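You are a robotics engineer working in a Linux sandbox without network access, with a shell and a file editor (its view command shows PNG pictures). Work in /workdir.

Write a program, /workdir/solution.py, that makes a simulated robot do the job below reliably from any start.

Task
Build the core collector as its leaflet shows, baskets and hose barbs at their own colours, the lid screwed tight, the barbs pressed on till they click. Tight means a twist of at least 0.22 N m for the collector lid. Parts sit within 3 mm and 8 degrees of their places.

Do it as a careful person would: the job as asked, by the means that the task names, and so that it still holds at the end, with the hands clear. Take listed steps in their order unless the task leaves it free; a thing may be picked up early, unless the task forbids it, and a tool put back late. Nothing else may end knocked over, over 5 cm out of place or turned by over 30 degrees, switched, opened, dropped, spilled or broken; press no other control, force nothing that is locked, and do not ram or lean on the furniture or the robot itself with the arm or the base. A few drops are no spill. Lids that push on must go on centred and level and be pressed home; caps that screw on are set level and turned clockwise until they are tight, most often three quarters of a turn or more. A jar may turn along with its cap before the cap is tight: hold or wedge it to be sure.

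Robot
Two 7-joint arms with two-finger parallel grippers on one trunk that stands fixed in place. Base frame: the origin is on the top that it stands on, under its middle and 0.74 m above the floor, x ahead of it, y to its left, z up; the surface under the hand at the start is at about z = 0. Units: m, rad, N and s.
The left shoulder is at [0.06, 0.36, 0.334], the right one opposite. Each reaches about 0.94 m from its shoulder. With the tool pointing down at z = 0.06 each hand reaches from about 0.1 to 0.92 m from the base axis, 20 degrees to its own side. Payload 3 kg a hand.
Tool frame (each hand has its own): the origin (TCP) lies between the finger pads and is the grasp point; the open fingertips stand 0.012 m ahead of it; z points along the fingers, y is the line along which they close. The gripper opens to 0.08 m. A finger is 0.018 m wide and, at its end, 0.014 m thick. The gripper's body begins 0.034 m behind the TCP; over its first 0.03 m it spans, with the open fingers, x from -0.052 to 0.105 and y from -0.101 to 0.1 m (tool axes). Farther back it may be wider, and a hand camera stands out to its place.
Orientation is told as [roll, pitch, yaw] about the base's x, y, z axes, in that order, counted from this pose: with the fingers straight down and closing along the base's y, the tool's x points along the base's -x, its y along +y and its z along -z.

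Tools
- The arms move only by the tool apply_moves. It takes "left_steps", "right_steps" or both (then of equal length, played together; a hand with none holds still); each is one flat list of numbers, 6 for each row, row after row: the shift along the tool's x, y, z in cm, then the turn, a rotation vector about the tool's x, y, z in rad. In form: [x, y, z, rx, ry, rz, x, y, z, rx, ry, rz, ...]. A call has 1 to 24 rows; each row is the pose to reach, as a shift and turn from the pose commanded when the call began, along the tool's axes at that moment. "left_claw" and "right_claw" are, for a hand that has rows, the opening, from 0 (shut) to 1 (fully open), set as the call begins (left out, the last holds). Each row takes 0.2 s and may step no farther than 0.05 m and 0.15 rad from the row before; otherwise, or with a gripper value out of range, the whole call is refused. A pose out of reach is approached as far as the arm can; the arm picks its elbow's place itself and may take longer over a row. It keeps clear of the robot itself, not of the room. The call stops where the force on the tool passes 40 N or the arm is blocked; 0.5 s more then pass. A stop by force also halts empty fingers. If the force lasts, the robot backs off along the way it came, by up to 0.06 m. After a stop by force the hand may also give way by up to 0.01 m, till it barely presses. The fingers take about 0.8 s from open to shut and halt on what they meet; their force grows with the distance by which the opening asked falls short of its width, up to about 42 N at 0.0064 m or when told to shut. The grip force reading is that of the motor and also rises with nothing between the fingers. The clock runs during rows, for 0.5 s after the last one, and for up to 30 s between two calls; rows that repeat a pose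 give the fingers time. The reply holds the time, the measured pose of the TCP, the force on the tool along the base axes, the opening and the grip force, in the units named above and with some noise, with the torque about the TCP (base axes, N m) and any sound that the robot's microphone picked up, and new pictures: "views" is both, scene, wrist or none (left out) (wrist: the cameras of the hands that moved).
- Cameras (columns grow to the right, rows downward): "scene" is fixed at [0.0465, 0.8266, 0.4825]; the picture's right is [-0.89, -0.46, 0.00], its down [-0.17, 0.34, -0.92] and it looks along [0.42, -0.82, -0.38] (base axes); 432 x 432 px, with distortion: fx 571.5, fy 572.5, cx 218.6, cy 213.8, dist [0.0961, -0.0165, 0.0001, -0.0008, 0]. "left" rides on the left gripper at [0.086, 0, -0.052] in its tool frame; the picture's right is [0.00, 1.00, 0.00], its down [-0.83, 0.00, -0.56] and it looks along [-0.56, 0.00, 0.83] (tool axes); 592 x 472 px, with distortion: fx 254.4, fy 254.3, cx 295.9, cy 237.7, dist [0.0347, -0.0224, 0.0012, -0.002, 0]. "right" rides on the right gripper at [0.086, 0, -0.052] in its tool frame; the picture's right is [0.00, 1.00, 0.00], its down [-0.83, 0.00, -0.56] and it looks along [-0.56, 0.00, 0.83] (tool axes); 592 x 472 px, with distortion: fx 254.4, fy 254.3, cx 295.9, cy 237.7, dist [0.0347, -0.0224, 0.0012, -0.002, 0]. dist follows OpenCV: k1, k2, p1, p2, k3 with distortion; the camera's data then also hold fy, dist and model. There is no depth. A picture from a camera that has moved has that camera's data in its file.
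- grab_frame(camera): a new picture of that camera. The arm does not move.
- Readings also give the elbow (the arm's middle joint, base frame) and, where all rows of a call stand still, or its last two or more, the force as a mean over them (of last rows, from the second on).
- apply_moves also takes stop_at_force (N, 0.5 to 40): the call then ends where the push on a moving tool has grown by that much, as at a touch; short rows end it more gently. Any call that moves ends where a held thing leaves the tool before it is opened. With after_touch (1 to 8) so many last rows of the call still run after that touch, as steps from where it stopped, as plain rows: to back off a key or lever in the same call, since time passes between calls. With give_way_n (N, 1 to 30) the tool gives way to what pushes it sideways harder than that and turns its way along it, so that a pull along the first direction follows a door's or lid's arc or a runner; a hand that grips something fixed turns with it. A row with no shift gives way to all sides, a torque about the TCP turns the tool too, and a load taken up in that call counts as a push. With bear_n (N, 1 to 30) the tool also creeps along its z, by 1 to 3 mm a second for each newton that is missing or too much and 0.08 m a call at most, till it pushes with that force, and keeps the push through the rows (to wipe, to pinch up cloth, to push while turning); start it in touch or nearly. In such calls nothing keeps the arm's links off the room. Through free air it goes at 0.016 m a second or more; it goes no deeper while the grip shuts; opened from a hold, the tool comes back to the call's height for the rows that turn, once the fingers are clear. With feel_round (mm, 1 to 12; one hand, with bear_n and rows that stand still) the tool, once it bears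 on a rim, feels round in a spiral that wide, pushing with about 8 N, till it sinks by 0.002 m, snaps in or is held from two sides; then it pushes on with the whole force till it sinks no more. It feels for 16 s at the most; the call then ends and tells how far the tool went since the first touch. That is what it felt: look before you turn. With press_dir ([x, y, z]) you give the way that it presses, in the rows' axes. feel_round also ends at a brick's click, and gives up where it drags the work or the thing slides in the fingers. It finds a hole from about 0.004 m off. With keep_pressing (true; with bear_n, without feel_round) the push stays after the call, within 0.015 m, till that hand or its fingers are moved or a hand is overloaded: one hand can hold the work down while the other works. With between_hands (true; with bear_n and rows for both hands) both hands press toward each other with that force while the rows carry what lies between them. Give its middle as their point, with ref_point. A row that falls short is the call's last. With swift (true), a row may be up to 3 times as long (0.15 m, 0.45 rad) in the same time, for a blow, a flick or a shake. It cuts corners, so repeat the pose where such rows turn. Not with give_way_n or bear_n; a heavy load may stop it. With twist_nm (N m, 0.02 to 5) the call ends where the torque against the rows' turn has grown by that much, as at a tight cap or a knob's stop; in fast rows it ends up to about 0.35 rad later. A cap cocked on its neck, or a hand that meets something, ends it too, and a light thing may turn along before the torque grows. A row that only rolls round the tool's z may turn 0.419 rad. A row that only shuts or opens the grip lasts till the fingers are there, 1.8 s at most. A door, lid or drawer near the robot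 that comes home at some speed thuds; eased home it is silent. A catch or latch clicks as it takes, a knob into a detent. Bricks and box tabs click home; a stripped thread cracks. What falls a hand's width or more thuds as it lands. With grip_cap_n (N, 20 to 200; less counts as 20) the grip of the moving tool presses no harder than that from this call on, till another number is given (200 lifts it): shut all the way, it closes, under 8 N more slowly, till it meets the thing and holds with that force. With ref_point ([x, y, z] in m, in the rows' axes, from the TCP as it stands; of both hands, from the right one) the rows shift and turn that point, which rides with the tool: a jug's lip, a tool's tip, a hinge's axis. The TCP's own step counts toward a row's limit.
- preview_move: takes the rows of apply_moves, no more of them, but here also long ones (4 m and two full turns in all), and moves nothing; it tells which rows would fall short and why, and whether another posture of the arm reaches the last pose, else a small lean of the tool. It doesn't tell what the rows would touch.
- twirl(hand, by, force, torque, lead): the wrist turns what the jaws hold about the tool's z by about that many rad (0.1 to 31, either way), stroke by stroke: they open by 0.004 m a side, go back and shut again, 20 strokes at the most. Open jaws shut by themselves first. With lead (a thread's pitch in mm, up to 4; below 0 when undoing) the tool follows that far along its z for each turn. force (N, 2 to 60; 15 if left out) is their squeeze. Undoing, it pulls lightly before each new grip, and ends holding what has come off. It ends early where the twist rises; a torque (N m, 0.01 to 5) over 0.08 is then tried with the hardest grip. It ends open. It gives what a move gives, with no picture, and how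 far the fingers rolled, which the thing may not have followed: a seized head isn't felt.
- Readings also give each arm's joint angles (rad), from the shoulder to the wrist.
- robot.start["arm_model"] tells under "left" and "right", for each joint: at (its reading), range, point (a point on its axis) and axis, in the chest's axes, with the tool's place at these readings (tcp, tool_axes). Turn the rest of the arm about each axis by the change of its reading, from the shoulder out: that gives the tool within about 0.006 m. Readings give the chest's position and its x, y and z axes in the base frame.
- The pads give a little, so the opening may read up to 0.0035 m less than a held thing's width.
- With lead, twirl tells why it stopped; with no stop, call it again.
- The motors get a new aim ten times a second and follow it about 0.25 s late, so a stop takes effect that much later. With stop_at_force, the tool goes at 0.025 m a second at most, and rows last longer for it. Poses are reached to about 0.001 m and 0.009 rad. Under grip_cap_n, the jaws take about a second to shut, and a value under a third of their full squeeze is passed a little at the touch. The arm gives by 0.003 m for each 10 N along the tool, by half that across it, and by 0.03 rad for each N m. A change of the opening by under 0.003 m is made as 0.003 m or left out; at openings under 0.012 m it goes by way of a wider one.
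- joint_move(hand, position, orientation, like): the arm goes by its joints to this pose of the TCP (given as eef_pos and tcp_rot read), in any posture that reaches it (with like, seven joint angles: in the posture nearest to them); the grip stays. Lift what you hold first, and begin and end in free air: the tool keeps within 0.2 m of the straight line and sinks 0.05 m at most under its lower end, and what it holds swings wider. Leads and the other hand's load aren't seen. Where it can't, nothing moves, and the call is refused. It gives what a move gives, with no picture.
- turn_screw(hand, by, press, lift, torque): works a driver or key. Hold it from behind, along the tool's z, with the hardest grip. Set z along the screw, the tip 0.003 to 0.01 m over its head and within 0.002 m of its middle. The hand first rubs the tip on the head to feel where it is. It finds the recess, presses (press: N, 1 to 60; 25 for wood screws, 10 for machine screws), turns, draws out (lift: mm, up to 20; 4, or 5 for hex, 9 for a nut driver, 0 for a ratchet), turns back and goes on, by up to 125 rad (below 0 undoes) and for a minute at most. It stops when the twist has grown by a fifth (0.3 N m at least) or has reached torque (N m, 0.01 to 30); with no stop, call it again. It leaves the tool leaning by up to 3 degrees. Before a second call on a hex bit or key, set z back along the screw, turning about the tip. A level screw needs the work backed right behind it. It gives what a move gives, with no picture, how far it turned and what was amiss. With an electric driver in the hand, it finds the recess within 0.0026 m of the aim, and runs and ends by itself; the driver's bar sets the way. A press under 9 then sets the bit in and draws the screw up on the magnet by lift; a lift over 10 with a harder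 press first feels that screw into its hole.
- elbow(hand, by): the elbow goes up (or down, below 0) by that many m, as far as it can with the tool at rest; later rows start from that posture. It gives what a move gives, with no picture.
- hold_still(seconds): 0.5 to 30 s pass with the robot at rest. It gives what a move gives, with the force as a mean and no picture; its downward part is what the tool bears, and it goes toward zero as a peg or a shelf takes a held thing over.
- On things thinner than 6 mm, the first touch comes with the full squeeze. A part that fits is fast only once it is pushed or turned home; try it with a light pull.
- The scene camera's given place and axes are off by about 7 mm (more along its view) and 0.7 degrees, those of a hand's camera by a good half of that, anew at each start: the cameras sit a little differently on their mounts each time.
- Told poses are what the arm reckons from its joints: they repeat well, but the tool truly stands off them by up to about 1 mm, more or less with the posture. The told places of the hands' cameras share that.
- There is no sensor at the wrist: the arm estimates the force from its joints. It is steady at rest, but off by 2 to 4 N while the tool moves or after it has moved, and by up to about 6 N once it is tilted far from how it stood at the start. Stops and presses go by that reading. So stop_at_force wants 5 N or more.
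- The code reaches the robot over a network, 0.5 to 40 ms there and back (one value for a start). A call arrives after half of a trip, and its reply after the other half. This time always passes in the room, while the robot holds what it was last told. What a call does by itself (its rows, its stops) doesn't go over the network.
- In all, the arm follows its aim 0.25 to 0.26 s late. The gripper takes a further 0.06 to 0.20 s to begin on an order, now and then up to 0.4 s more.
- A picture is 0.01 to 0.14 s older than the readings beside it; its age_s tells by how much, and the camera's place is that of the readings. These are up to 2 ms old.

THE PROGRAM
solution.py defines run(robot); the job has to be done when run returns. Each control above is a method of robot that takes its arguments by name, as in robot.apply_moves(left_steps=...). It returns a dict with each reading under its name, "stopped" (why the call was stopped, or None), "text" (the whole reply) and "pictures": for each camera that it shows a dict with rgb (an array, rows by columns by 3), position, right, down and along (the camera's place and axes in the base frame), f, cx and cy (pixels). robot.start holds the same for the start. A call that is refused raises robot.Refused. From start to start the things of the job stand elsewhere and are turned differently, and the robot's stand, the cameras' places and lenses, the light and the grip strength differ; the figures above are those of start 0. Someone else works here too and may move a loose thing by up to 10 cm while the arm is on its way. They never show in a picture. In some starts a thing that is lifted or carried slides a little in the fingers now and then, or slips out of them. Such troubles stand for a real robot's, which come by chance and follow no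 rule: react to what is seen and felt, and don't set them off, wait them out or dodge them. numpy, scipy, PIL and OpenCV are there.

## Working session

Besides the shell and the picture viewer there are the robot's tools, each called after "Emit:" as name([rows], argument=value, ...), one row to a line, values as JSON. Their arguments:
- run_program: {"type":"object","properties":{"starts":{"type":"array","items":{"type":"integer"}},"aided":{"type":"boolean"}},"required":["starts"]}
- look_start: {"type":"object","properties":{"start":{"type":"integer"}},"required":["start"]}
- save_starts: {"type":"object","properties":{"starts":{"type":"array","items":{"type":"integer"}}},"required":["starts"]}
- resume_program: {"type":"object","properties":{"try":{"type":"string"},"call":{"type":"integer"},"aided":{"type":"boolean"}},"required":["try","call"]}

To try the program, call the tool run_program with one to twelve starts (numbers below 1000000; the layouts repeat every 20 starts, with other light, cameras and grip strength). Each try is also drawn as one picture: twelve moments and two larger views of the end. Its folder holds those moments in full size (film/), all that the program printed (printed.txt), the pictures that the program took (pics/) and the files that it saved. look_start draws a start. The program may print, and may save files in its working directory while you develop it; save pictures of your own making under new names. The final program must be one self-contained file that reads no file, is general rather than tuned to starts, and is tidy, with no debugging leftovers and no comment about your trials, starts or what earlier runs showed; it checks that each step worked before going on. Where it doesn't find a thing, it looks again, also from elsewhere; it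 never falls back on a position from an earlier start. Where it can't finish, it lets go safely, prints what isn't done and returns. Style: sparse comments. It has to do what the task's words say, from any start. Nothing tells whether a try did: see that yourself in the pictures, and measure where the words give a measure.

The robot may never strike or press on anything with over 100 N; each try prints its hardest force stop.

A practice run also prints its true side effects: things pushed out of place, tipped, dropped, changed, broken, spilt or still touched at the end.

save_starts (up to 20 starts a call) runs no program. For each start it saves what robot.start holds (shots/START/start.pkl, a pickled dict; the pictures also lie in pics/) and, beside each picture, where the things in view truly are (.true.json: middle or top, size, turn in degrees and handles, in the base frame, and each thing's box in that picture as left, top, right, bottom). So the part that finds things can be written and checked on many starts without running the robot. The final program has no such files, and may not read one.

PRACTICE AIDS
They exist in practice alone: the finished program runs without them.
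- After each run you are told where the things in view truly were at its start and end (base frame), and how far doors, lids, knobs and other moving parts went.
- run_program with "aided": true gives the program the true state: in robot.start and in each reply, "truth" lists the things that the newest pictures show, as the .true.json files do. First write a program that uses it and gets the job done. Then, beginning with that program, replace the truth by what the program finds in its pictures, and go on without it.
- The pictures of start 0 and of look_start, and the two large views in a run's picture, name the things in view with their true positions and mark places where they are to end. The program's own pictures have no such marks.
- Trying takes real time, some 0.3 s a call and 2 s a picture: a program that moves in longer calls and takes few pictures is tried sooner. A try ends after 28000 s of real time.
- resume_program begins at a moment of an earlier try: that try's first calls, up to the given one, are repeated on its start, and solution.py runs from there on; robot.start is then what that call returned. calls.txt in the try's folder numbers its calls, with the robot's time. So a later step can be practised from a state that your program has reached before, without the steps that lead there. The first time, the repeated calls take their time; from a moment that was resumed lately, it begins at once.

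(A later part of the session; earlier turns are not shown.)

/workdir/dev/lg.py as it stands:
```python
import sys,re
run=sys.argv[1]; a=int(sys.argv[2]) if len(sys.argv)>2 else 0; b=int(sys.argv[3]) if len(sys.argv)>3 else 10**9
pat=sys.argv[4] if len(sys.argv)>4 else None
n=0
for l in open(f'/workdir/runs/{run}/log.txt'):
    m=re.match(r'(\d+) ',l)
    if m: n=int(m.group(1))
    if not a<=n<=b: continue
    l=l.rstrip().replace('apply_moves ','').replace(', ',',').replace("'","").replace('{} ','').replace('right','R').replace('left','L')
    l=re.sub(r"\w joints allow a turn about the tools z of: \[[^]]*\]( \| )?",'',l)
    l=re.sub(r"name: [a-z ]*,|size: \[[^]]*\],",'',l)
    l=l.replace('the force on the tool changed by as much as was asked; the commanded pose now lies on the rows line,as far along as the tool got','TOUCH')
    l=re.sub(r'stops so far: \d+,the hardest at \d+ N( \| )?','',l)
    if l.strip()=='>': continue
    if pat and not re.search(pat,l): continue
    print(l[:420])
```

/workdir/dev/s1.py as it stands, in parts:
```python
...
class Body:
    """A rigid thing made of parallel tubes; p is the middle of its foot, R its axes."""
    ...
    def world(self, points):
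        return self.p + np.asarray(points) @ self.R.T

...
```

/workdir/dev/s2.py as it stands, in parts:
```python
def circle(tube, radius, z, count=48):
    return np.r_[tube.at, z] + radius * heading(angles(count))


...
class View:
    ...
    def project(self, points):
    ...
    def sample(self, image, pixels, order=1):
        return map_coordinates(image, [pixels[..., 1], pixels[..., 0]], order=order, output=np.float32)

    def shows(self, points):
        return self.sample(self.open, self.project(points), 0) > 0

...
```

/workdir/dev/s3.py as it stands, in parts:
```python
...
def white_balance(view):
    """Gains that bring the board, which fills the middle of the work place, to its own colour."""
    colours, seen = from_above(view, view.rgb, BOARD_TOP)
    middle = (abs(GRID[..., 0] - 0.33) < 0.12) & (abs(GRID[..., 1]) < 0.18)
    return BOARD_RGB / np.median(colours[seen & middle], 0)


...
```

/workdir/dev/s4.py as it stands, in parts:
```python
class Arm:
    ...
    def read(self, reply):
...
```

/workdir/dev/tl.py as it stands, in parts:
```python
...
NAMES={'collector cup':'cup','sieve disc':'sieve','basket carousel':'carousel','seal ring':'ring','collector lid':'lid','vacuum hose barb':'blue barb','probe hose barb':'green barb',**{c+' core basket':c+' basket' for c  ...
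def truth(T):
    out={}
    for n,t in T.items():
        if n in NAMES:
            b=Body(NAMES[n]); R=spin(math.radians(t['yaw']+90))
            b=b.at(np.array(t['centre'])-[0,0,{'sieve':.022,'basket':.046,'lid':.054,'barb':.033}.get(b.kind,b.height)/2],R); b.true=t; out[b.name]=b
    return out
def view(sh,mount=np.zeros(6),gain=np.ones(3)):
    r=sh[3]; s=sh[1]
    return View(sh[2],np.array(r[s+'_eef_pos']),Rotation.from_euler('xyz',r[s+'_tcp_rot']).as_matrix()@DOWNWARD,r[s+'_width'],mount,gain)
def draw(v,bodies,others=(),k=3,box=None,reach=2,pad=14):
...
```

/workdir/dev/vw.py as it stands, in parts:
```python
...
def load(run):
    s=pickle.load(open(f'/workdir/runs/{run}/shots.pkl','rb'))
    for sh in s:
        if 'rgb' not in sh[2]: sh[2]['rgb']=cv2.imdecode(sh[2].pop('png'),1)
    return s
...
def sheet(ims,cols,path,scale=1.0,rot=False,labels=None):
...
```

```bash
cd /workdir/dev; python3 lg.py 014_start3 20 290 '#|>' | grep -v ' best ' | cut -c1-220 | head -120
```

```text
   # calib R cup(269.6,0.2,8.0 t0 |e -0.4,0.2,0.0 T0 Y0) [1.5,-0.8,2.7,3.9,5.3,-4.5] 0.999
   # plan sieve(257.8,178.5,8.0 t0 |e -1.2,0.5,0.0 T0) R 1.5 [0.0,0.0,19.5] 0.04 goal [269.6,0.2,20.0]
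   # plan sieve(250.2,149.4,8.0 t0 |e -0.8,0.4,0.0 T0) R 1.5 [0.0,0.0,19.5] 0.04 goal [269.6,0.2,20.0]
   # hold sieve(237.1,32.4,89.1 t1 |e -0.0,0.3,0.1 T0) [0.83,0.83] 0.85 [0.0,-0.0,-0.3]
   # follow cup(269.7,0.5,8.0 t0 |e -0.3,0.5,0.0 T0 Y0) 0.99 0.43
   # hold sieve(269.4,0.0,78.2 t1 |e -0.5,-0.0,0.2 T1) [0.86,0.86] 0.85 [-0.2,0.0,0.1]
   # entry sieve(269.3,-0.1,70.4 t0 |e -0.7,0.9,0.4 T0) aim [269.7,0.5,20.0]
   # peek sieve(269.3,-0.1,70.4 t0 |e -0.7,-0.1,-0.6 T0)
      > stopped in row 11 (R hand): TOUCH
   # sunk sieve(269.8,0.9,20.0 t0 |e -0.2,-0.1,0.0 T0) [-1.2,-0.1,3.6]
   # peek sieve(269.8,0.9,20.0 t0 |e -0.2,-0.1,0.0 T0)
   # check sieve(275.5,-4.4,20.0 t0 |e 5.5,-5.4,0.0 T0) 0.52 0.51 free sieve(273.1,-2.5,17.3 t14 |e 1.3,-1.7,-3.0 T0) 0.65
   # TROUBLE sieve it does not sit R
   # follow cup(269.2,0.3,8.0 t0 |e -0.8,0.3,0.0 T0 Y0) 0.97 0.65
   # plan sieve(268.9,0.9,19.0 t0 |e -1.1,-0.1,-1.0 T0) R 2.6 [0.0,0.0,19.5] 0.04 goal [269.2,0.3,20.0]
   # hold sieve(247.4,38.9,88.7 t2 |e -0.5,0.6,-2.3 T8) [0.51,0.51] 0.86 [0.8,-0.2,-1.0]
   # follow cup(270.2,0.6,8.0 t0 |e -0.8,0.6,0.0 T0 Y0) 1.0 0.42
   # hold sieve(270.4,1.6,78.4 t0 |e -0.7,0.6,-1.6 T6) [0.52,0.48] 0.85 [-0.3,-0.1,-0.4]
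   # entry sieve(270.1,0.9,70.1 t0 |e -0.8,0.8,-1.9 T6) aim [270.2,0.6,20.0]
   # peek sieve(270.1,0.9,70.1 t0 |e -0.8,0.8,-1.9 T6)
      > stopped in row 16 (R hand): TOUCH
      > stopped in row 4 (R hand): TOUCH
   # sunk sieve(270.4,0.8,48.9 t0 |e -0.6,0.7,-2.1 T5) [-1.0,1.7,-1.2]
   # peek sieve(270.4,0.8,48.9 t0 |e -0.6,0.7,-2.1 T5)
   # entry sieve(270.6,0.8,51.2 t0 |e -0.3,0.8,-1.8 T5) aim [271.4,0.6,20.0]
   # peek sieve(270.6,0.8,51.2 t0 |e -0.3,0.8,-1.8 T5)
      > stopped in row 3 (R hand): TOUCH
   # sunk sieve(270.6,0.9,50.4 t0 |e -0.3,0.9,-1.6 T5) [-4.2,2.7,0.8]
   # peek sieve(270.6,0.9,50.4 t0 |e -0.3,0.9,-1.6 T5)
   # entry sieve(270.7,0.9,52.3 t0 |e -0.2,0.9,-1.7 T5) aim [270.8,1.6,20.0]
   # peek sieve(270.7,0.9,52.3 t0 |e -0.2,0.9,-1.7 T4)
      > stopped in row 8 (R hand): TOUCH
      > stopped in row 3 (R hand): TOUCH
   # sunk sieve(270.5,1.9,43.1 t0 |e -0.4,0.8,-1.9 T2) [-3.4,-3.3,-1.2]
   # peek sieve(270.5,1.9,43.1 t0 |e -0.4,0.8,-1.9 T2)
   # entry sieve(269.7,2.0,45.1 t0 |e -1.2,1.0,-1.9 T1) aim [269.6,1.6,20.0]
   # peek sieve(269.7,2.0,45.1 t0 |e -1.2,1.0,-1.9 T1)
   # sunk sieve(269.1,1.9,19.9 t0 |e -0.8,0.8,-2.1 T1) [3.1,-3.8,0.5]
   # peek sieve(269.1,1.9,19.9 t0 |e -0.8,0.8,-2.1 T1)
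   # check sieve(269.6,0.3,20.0 t0 |e -0.4,0.3,0.0 T0) 0.67 0.73 free sieve(272.1,-2.5,20.9 t8 |e 3.3,-3.3,0.8 T0) 0.59
   # plan carousel(413.8,215.7,8.0 t0 y35 |e -1.2,0.7,-0.5 T0 Y35) R 1.1 [0.0,0.0,20.5] 0.04 goal [270.2,0.6,42.0]
   # hold carousel(313.1,11.9,88.5 t0 y-0 |e -1.0,-0.1,-0.0 T0 Y0) [0.99,0.99] 0.63 [0.2,-0.1,-0.3]
   # follow cup(270.6,0.6,8.0 t0 |e -0.4,-0.4,0.0 T0 Y0) 1.0 0.42
   # hold carousel(270.8,0.6,78.0 t0 y-0 |e -0.2,0.6,0.5 T1 Y0) [1.0,1.0] 0.67 [-0.0,0.0,0.0]
   # entry carousel(270.9,1.2,70.2 t0 y-0 |e -1.1,0.2,0.7 T1 Y0) aim [270.6,0.6,42.0]
   # peek carousel(270.9,1.2,70.2 t0 y-0 |e -0.1,0.2,0.7 T1 Y0)
      > stopped in row 20 (R hand): TOUCH
   # sunk carousel(270.5,0.6,42.3 t0 y0 |e -0.5,0.6,-0.2 T0 Y0) [0.1,1.9,2.0]
   # peek carousel(270.5,0.6,42.3 t0 y0 |e -0.5,0.6,-0.2 T0 Y0)
   # check carousel(270.5,0.0,42.0 t0 y0 |e -0.5,0.0,-0.5 T0 Y0) 1.0 0.98 free carousel(270.5,0.0,42.0 t0 y0 |e -0.6,0.0,-0.5 T0 Y0) 1.0
   # plan yellow basket(432.2,-104.2,8.0 t0 |e -0.8,0.8,0.0 T0) R 1.8 [0.0,0.0,45.0] 0.03 goal [301.5,18.2,29.0]
   # hold yellow basket(302.6,18.2,85.8 t2 |e -0.9,-0.2,-0.2 T1) [1.0,1.0] 0.61 [-0.5,-0.7,0.1]
   # follow carousel(270.4,0.1,42.0 t0 y0 |e -0.6,0.1,-0.5 T0 Y0) 1.0 1.0
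   # hold yellow basket(301.5,18.4,57.1 t0 |e -0.4,-0.5,0.1 T1) [1.0,1.0] 0.51 [0.3,0.1,0.0]
   # follow carousel(270.5,0.3,42.0 t0 y0 |e -0.5,0.3,-0.5 T0 Y0) 1.0 0.97
   # entry yellow basket(300.9,17.9,48.5 t0 |e -1.0,-0.1,-0.5 T1) aim [301.5,18.5,29.0]
   # peek yellow basket(300.9,17.9,48.5 t0 |e -1.0,-0.1,-0.5 T1)
   # sunk yellow basket(302.1,18.5,28.3 t0 |e -0.9,-0.4,0.3 T1) [-0.7,0.4,1.0]
   # peek yellow basket(302.1,18.5,28.3 t0 |e -0.9,-0.4,0.3 T1)
   # check yellow basket(302.0,18.8,24.0 t0 |e 0.0,-0.2,0.0 T0) 1.0 0.38 free yellow basket(302.9,17.9,24.9 t2 |e 0.2,-1.0,0.9 T0) 1.0
   # plan orange basket(388.9,100.5,8.0 t0 |e -1.1,0.5,0.0 T0) R 1.8 [0.0,0.0,45.0] 0.03 goal [301.8,-17.5,29.0]
   # hold orange basket(304.2,-20.1,87.0 t4 |e 0.3,-1.0,1.0 T6) [0.99,0.97] 0.62 [4.3,-0.5,-0.5]
   # follow carousel(270.8,0.7,42.0 t0 y1 |e -0.2,0.7,-0.5 T0 Y1) 0.99 0.68
   # hold orange basket(301.8,-18.1,58.0 t1 |e 1.0,-2.1,1.0 T3) [0.92,0.97] 0.54 [0.5,0.1,-0.5]
   # follow carousel(270.8,0.7,42.0 t0 y1 |e -0.2,0.7,-0.5 T0 Y1) 1.0 0.59
   # entry orange basket(301.9,-17.5,49.1 t0 |e 1.0,-1.5,1.1 T3) aim [302.2,-16.9,29.0]
   # peek orange basket(301.9,-17.5,49.1 t0 |e 1.0,-1.5,1.1 T3)
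   # sunk orange basket(302.8,-17.0,28.4 t1 |e 0.6,-1.8,1.4 T4) [1.5,-1.7,-0.6]
   # peek orange basket(302.8,-17.0,28.4 t1 |e 0.6,-1.8,1.4 T4)
   # check orange basket(302.4,-16.3,24.0 t0 |e -0.6,-0.3,0.0 T0) 0.92 0.39 free orange basket(303.6,-15.4,26.1 t4 |e 0.5,-0.9,2.0 T0) 0.93
   # plan red basket(389.2,-19.4,8.0 t0 |e -0.8,0.6,0.0 T0) R 1.9 [0.0,0.0,45.0] 0.03 goal [271.2,-35.3,29.0]
   # hold red basket(270.9,-38.7,84.5 t11 |e -0.0,1.7,-1.0 T7) [0.79,0.94] 0.63 [3.8,0.1,1.5]
   # follow carousel(270.3,1.2,42.0 t0 y2 |e -0.7,0.2,-0.5 T0 Y2) 0.99 0.63
   # hold red basket(271.4,-35.2,56.7 t0 |e -0.6,1.9,-0.3 T5) [0.92,0.89] 0.55 [0.5,-0.0,-0.3]
   # follow carousel(270.3,1.4,42.0 t0 y2 |e -0.7,0.4,-0.5 T0 Y2) 1.0 0.54
   # entry red basket(271.5,-34.1,48.6 t0 |e -0.6,0.8,-0.4 T5) aim [271.6,-34.6,29.0]
   # peek red basket(271.5,-34.1,48.6 t0 |e -0.6,0.8,-0.4 T5)
   # sunk red basket(271.6,-35.1,28.1 t0 |e -0.4,1.0,-0.9 T5) [-1.1,-0.7,-0.7]
   # peek red basket(271.6,-35.1,28.1 t0 |e -0.4,1.0,-0.9 T5)
   # check red basket(272.6,-32.9,24.0 t0 |e 0.6,2.1,-1.0 T7) 0.84 0.42 free red basket(272.5,-39.6,28.8 t2 |e -0.1,-3.9,3.8 T7) 0.97
   # plan purple basket(389.3,20.2,8.0 t0 |e -0.7,0.2,0.0 T0) R 2.1 [0.0,0.0,45.0] 0.03 goal [239.8,-17.8,29.0]
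   # hold purple basket(235.9,-17.5,86.5 t4 |e -1.6,0.6,0.4 T5) [0.81,0.87] 0.62 [4.1,0.7,-1.2]
   # follow carousel(270.7,0.8,42.0 t0 y2 |e -0.3,0.8,-0.5 T0 Y1) 0.99 0.63
   # hold purple basket(239.4,-18.2,57.5 t1 |e -1.4,-0.3,0.5 T1) [0.92,0.92] 0.54 [0.6,0.1,-0.2]
   # follow carousel(270.7,0.8,42.0 t0 y2 |e -0.3,0.8,-0.5 T0 Y1) 1.0 0.55
   # entry purple basket(240.3,-18.7,48.6 t0 |e -1.7,0.3,0.6 T1) aim [240.0,-18.1,29.0]
   # peek purple basket(240.3,-18.7,48.6 t0 |e -1.7,0.3,0.6 T1)
   # sunk purple basket(239.2,-18.0,28.1 t0 |e -1.7,0.0,0.1 T1) [-1.1,1.3,0.3]
   # peek purple basket(239.2,-18.0,28.1 t0 |e -1.7,0.0,0.1 T1)
   # check purple basket(240.6,-18.3,24.0 t0 |e -0.4,-0.3,0.0 T0) 0.86 0.41 free purple basket(239.3,-18.3,25.5 t1 |e -1.8,-0.5,1.5 T0) 0.86
   # plan blue basket(389.5,-60.0,8.0 t0 |e -0.5,-0.0,0.0 T0) R 1.8 [0.0,0.0,45.0] 0.03 goal [239.0,17.9,29.0]
   # hold blue basket(240.0,18.5,79.0 t7 |e 0.1,0.4,-1.2 T8) [0.75,0.9] 0.66 [0.1,-0.6,6.6]
   # follow carousel(271.4,1.3,42.0 t0 y3 |e 0.4,0.3,-0.5 T0 Y2) 0.98 0.71
   # hold blue basket(238.9,17.3,56.6 t1 |e 0.0,0.6,-0.4 T1) [0.95,0.95] 0.58 [0.2,0.4,0.1]
   # follow carousel(271.2,1.3,42.0 t0 y3 |e 0.2,0.3,-0.5 T0 Y2) 0.98 0.62
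   # entry blue basket(238.4,18.5,48.9 t0 |e 0.3,0.5,-0.1 T1) aim [239.3,17.9,29.0]
   # peek blue basket(238.4,18.5,48.9 t0 |e 0.3,0.5,-0.1 T1)
   # sunk blue basket(240.2,16.9,28.1 t0 |e 0.1,-0.1,-0.9 T1) [-0.5,0.8,-0.3]
   # peek blue basket(240.2,16.9,28.1 t0 |e 0.1,-0.1,-0.9 T1)
   # check blue basket(241.0,17.6,24.0 t0 |e 1.0,0.6,-1.0 T7) 0.69 0.41 free blue basket(232.8,19.5,25.6 t13 |e -2.2,0.9,-0.0 T7) 0.85
   # TROUBLE blue basket it does not sit R
   # follow cup(270.1,0.7,8.0 t0 |e -0.9,-0.3,0.0 T0 Y0) 0.97 0.63
```

View /workdir/runs/014_start3/film.png

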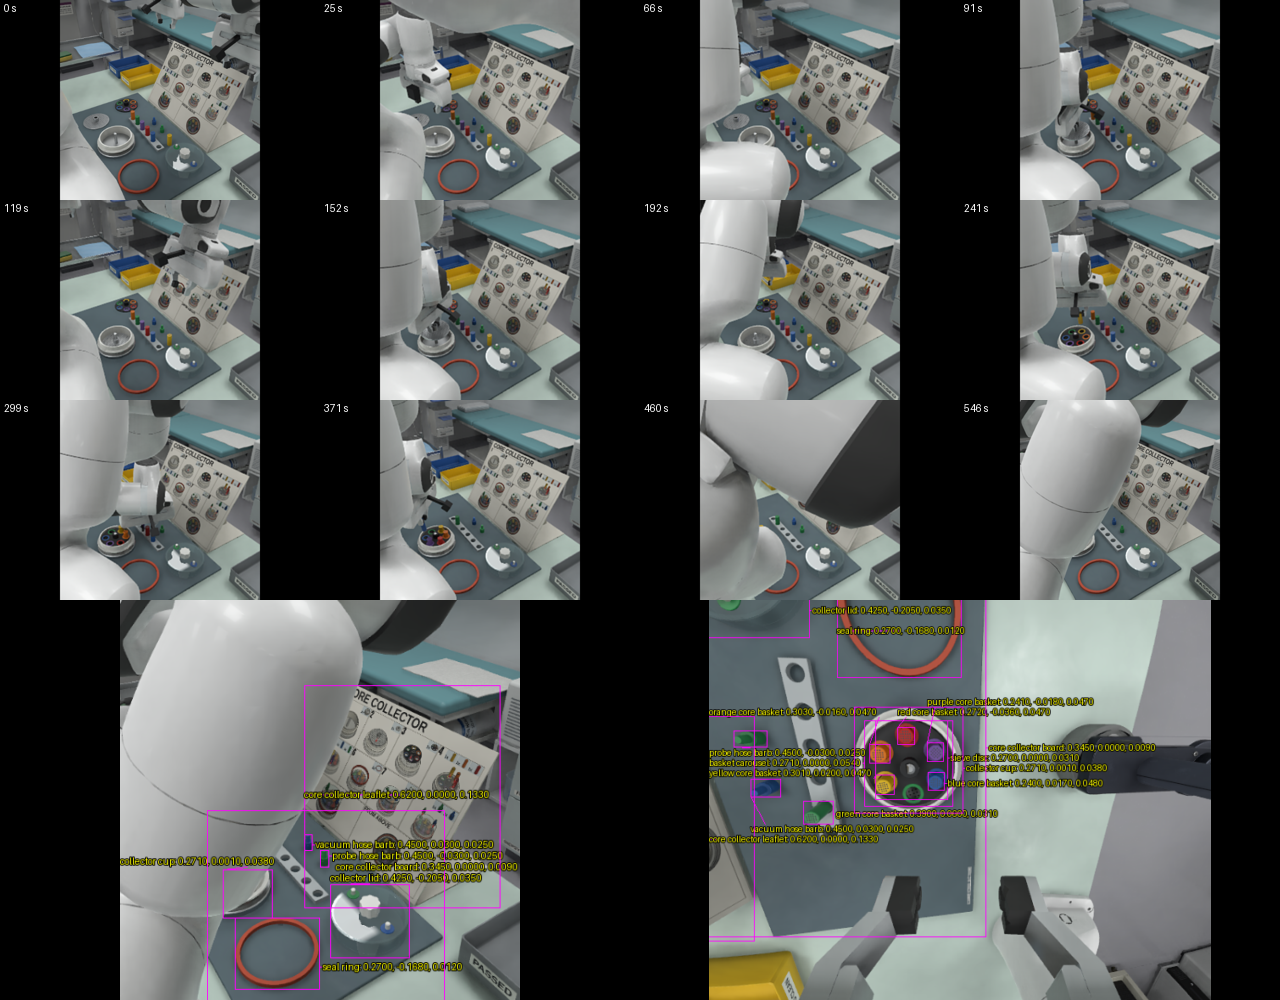

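```bash
cd /workdir/dev; cat vw.py; cat > t10.py <<'EOF'
from tl import *
s=load(sys.argv[1])
for i,x in enumerate(s):
    if x[0].startswith(('off','over')):
        n=x[0].split(' ',1)[1]; t=[v for k,v in x[4].items() if NAMES.get(k)==n][0]
        v=view(x); print(i,x[0],'centre in tool',(np.array(t['centre'])-v.tool_p)@v.tool_R*1e3,'tilt',t['tilt'],'tool lean',np.degrees(v.tool_R[2,:2]),x[3][x[1]+'_width'])
print(t)
EOF
python3 t10.py 014_start3; python3 lg.py 014_start3 150 200 | cut -c1-200 | grep -n -A14 'plan orange'
```

```text
import pickle, cv2, numpy as np, sys
def load(run):
    s=pickle.load(open(f'/workdir/runs/{run}/shots.pkl','rb'))
    for sh in s:
        if 'rgb' not in sh[2]: sh[2]['rgb']=cv2.imdecode(sh[2].pop('png'),1)
    return s
def bgr(pic): return cv2.cvtColor(pic['rgb'],cv2.COLOR_RGB2BGR)
def sheet(ims,cols,path,scale=1.0,rot=False,labels=None):
    out=[]
    H=max(i.shape[0] for i in ims); W=max(i.shape[1] for i in ims)
    for k,im in enumerate(ims):
        if rot: im=cv2.rotate(im,cv2.ROTATE_180)
        c=np.zeros((H,W,3),np.uint8); c[:im.shape[0],:im.shape[1]]=im if im.ndim==3 else im[...,None]
        c=cv2.resize(c,None,fx=scale,fy=scale,interpolation=cv2.INTER_CUBIC if scale>=1 else cv2.INTER_AREA)
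        if labels is not None: cv2.putText(c,str(labels[k]),(4,16),0,0.5,(0,255,255),1)
        out.append(c)
    while len(out)%cols: out.append(np.zeros_like(out[0]))
    cv2.imwrite(path,np.vstack([np.hstack(out[i:i+cols]) for i in range(0,len(out),cols)]))
12 off sieve centre in tool [-0.41  0.25  8.8 ] tilt 0 tool lean [-0.11 -0.69] 0.0201
13 over sieve centre in tool [-0.49 -0.36  9.01] tilt 1 tool lean [-0.92  0.  ] 0.0201
20 off sieve centre in tool [ 1.71 -0.23  7.01] tilt 8 tool lean [ 0.4  -0.17] 0.0215
21 over sieve centre in tool [ 1.54 -0.37  7.36] tilt 6 tool lean [2.12 0.23] 0.0215
32 off carousel centre in tool [-0.08 -0.25  8.8 ] tilt 0 tool lean [0.23 0.17] 0.0213
33 over carousel centre in tool [ 0.87 -0.71  9.31] tilt 1 tool lean [0.8  0.29] 0.0213
38 off yellow basket centre in tool [-0.16 -1.07 21.9 ] tilt 1 tool lean [0. 0.] 0.0158
39 over yellow basket centre in tool [-0.04 -0.36 22.2 ] tilt 1 tool lean [1.26 0.86] 0.0158
44 off orange basket centre in tool [ 1.64 -0.63 22.5 ] tilt 6 tool lean [-0.11  0.11] 0.016
45 over orange basket centre in tool [ 1.04 -0.64 22.17] tilt 3 tool lean [-3.32  0.69] 0.016
50 off red basket centre in tool [ 0.92 -0.14 23.4 ] tilt 7 tool lean [ 0.11 -0.29] 0.0156
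51 over red basket centre in tool [ 1.31 -0.73 23.39] tilt 5 tool lean [-11.21   0.22] 0.0156
56 off purple basket centre in tool [ 1.65 -0.61 21.4 ] tilt 5 tool lean [-0.11  0.  ] 0.016
57 over purple basket centre in tool [ 2.14  0.27 21.4 ] tilt 1 tool lean [-3.84 -0.51] 0.016
62 off blue basket centre in tool [-2.91 -0.06 27.51] tilt 8 tool lean [-0.11 -0.23] 0.0156
63 over blue basket centre in tool [-2.79  0.13 28.35] tilt 1 tool lean [-6.97 -0.11] 0.0156
{'name': 'blue core basket', 'centre': [0.239, 0.017, 0.08], 'size': [0.017, 0.017, 0.046], 'yaw': -90.0, 'tilt': 1, 'foot_top_z': [0.057, 0.104]}
36:   # plan orange basket(388.9,100.5,8.0 t0 |e -1.1,0.5,0.0 T0) R 1.8 [0.0,0.0,45.0] 0.03 goal [301.8,-17.5,29.0]
37-173 t258.3 R rows1 p[0.301,0.0189,0.1298] r[0.01,0.016,1.045] F[0.0,1.3,-0.4] M[0.01,0.07,-0.04] w0.0219 g0.1 q[0.6,0.1,0.4,2.6,-0.1,0.5,0.0]
38-174 t260.7 R rows9 {R_claw: 0.375} p[0.3891,0.1005,0.1306] r[0.003,0.004,2.098] F[-1.7,-0.1,-0.1] M[0.04,-0.22,-0.18] w0.0298 g0.0 q[0.5,0.4,0.5,2.2,-0.3,0.7,-0.9]
39-175 t261.6 R rows2 p[0.389,0.1012,0.0931] r[-0.005,0.0,2.098] F[0.0,0.2,1.4] M[0.19,0.02,0.08] w0.0298 g0.1 q[0.5,0.5,0.4,2.1,-0.4,0.6,-0.9]
40-176 t262.4 R rows1 {views: wrist} p[0.3889,0.1008,0.0926] r[-0.005,0.0,2.096] F[-0.4,0.3,1.2] M[0.2,-0.02,0.07] w0.0298 g0.0 q[0.5,0.5,0.4,2.1,-0.4,0.6,-0.9]
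41-176 picture 43 R near orange basket
42-   # best orange basket(387.9,103.7,8.7 t6 |e -0.8,1.5,0.5 T0) 0.96
43-177 t264.6 R rows8 {stop_at_force: 8} p[0.3906,0.0997,0.0634] r[-0.002,-0.115,2.096] F[-2.6,0.1,-1.2] M[0.03,-0.28,0.05] w0.0298 g0.0 q[0.4,0.6,0.5,2.2,-0.3,0.4,-1.0]
44-178 t266.3 R rows6 {stop_at_force: 7.0} p[0.3903,0.0992,0.0534] r[0.007,-0.11,2.094] F[-2.8,-0.9,2.5] M[0.18,-0.35,0.07] w0.0298 g0.0 q[0.4,0.6,0.5,2.2,-0.3,0.4,-1.0]
45-179 t267.7 R rows2 {R_claw: 0.0} p[0.3904,0.0992,0.0534] r[0.005,-0.11,2.089] F[-2.6,-1.0,1.8] M[0.16,-0.34,0.05] w0.016 g39.9 q[0.4,0.6,0.5,2.2,-0.3,0.4,-1.0]
46-180 t269.0 R rows4 p[0.3899,0.0987,0.0831] r[0.005,-0.11,2.089] F[-0.8,-0.9,-1.0] M[0.2,-0.24,-0.01] w0.016 g40.1 q[0.4,0.5,0.5,2.2,-0.3,0.5,-1.0]
47-181 t270.2 R rows3 p[0.3902,0.0993,0.1312] r[0.007,-0.11,2.088] F[-2.1,-1.1,-0.9] M[0.06,-0.11,0.05] w0.016 g40.2 q[0.3,0.4,0.6,2.2,-0.2,0.6,-1.0]
48-182 t271.8 R rows5 p[0.3018,-0.0186,0.1303] r[0.002,-0.002,2.087] F[1.2,1.6,-0.6] M[-0.03,0.23,0.12] w0.016 g39.8 q[0.3,0.0,0.7,2.7,-0.0,0.5,-1.1]
49-183 t272.6 R rows1 p[0.3016,-0.0169,0.1316] r[0.002,-0.002,2.087] F[1.7,0.4,0.3] M[0.06,0.25,0.07] w0.016 g40.4 q[0.3,0.0,0.7,2.7,-0.0,0.5,-1.1]
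50-184 t273.3 R rows1 {views: wrist} p[0.3017,-0.0169,0.1315] r[0.002,-0.002,2.087] F[1.6,0.4,0.4] M[0.06,0.24,0.07] w0.016 g39.6 q[0.3,0.0,0.7,2.7,-0.0,0.5,-1.1]
```

```bash
cd /workdir/dev; cat > t11.py <<'EOF'
from tl import *
# t11 run mountside ids  : draw the true bodies named in the tags
import re
run=sys.argv[1]; s=load(run); log=open(f'/workdir/runs/{run}/log.txt').read()
M={('left' if a=='left' else 'right'):np.array(eval(b))/1e3 for a,b in re.findall(r'# calib (\w+) .*?(\[[^]]*\])',log)}
G={x[1]:white_balance(view(x)) for x in s[:2]}
def V(i): return view(s[i],M[s[i][1]],G[s[i][1]])
if __name__=='__main__':
    ims=[]
    for i in map(int,sys.argv[2].split(',')):
        T=truth(s[i][4]); n=sys.argv[3] if len(sys.argv)>3 else s[i][0].split(' ',1)[1]
        ims.append(draw(V(i),[T[n]],list(T.values()),k=400))
    sheet(ims,3,'/workdir/v/a.png',labels=[f'{i} {s[int(i)][0]}' for i in sys.argv[2].split(',')])
EOF
grep picture ../runs/014_start3/log.txt | grep -v peek | awk '{printf "%s:%s_%s ", $3,$5,$6}'; python3 t11.py 014_start3 43,49,16,19,54,66
```

```text
0:_ 1:_ 2:_ 3:_ 4:_ 5:_ 6:_ 7:_ 8:_ 9:_ 10:near_sieve 11:near_sieve 12:off_sieve 13:over_sieve 16:done_sieve 17:done_sieve 18:done_sieve 19:near_sieve 20:off_sieve 21:over_sieve 30:done_sieve 31:near_carousel 32:off_carousel 33:over_carousel 36:done_carousel 37:near_yellow 38:off_yellow 39:over_yellow 42:done_yellow 43:near_orange 44:off_orange 45:over_orange 48:done_orange 49:near_red 50:off_red 51:over_red 54:done_red 55:near_purple 56:off_purple 57:over_purple 60:done_purple 61:near_blue 62:off_blue 63:over_blue 66:done_blue 67:done_blue 68:done_blue 69:done_blue 70:done_blue 71:done_blue 72:done_blue 73:done_blue 74:done_blue 75:done_blue 76:done_blue 77:near_blue 78:near_blue 79:near_blue 80:near_blue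 81:near_blue 82:near_blue 83:near_blue 84:near_blue 85:near_blue 86:near_blue 87:near_blue 88:near_blue 89:near_blue 90:near_blue 91:near_blue 92:near_blue 
```

View /workdir/v/a.png

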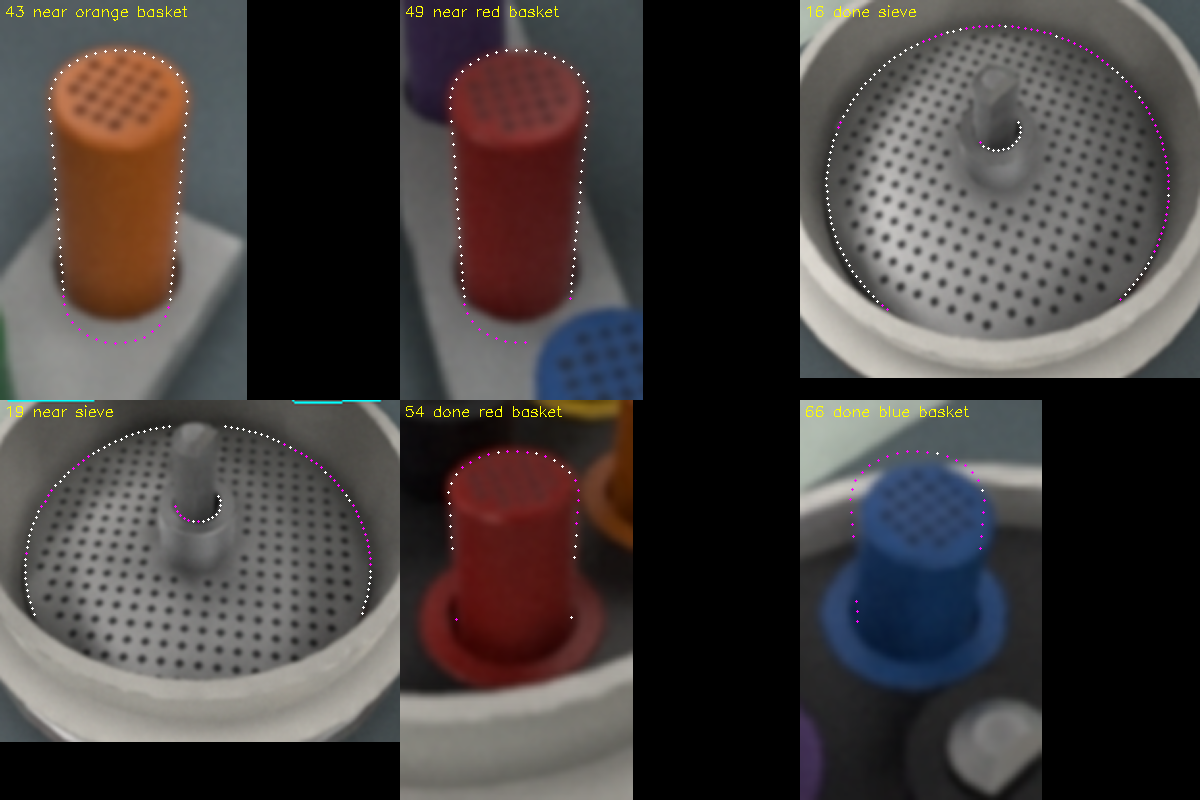

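```bash
cd /workdir/dev; grep -h -i heard ../runs/*/log.txt | sed 's/.*\(heard[^|]*\).*/\1/' | sort | uniq -c; grep -h '>' ../runs/*/log.txt | tr '|' '\n' | sed 's/[-0-9.]\+/N/g; s/^ *>* *//' | sort | uniq -c | sort -rn | head -30 | cut -c1-220
cat > t12.py <<'EOF'
import sys; sys.argv=[sys.argv[0],'014_start3']
exec(open('t11.py').read().split("if __name__")[0])
for i in (3,4,7,8,9,10,11,16,19,30):
    v=V(i); T=truth(s[i][4]); b=Body('sieve',[T['cup'].p[0],T['cup'].p[1],.02]) if i not in(10,11) else T['sieve']
    face=b.world(np.vstack([circle(b.tubes[0],r,.0035,96) for r in (.02,.026,.032)]))
    d=cv2.morphologyEx(v.value,cv2.MORPH_BLACKHAT,np.ones((9,9)))/np.maximum(v.value,1)
    x=v.sample(d,v.project(face))[v.shows(face)]
    print(i,s[i][0],len(x),np.percentile(x,[25,50,75,85]))
EOF
python3 t12.py
```

```text
      2 heard: snap 
    348 right joints allow a turn about the tool's z of: [N, N]
    262 right joints allow a turn about the tool's z of: [N, N] 
    232 stops so far: N, the hardest at N N
     70 left joints allow a turn about the tool's z of: [N, N]
     27 stopped in row N (right hand): the force on the tool changed by as much as was asked; the commanded pose now lies on the row's line, as far along as the tool got
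     22 stops so far: N, the hardest at N N 
      5 right hand out of reach, approached as far as the arm can: row N (row N: the arm is stretched; short by N m and N rad) 
      3 the right wrist leant on something, up to N N 
      2 heard: snap 
      2 fingers rolled: N 
      1 strokes: N 
      1 strokes: N
      1 stopped: the twist at the wrist rose to the torque asked for
      1 stopped in row N (right hand): the torque grew by the amount asked; the commanded pose is now the measured one
      1 stopped in row N (right hand): the force on the tool passed its limit at N N (the readings are from after the stop); the commanded pose is now the measured one
      1 stopped in row N (right hand): the arm was blocked (hand on something outside); the commanded pose is now the measured one
      1 right hand out of reach, approached as far as the arm can: row N (row N: joint N at its end (N is at the shoulder); short by N m and N rad) 
      1 found = fits[fits[N]Nsupport > fits[N]Nsupport + N]
3  288 [0. 0. 0. 0.]
4  288 [0.   0.   0.01 0.01]
7  288 [0.   0.   0.   0.01]
8  288 [0.   0.   0.   0.01]
9  288 [0.   0.   0.   0.01]
10 near sieve 288 [0.   0.03 0.21 0.4 ]
11 near sieve 288 [0.01 0.03 0.18 0.34]
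16 done sieve 288 [0.01 0.04 0.18 0.31]
19 near sieve 288 [0.01 0.03 0.14 0.32]
30 done sieve 288 [0.01 0.03 0.15 0.28]
```

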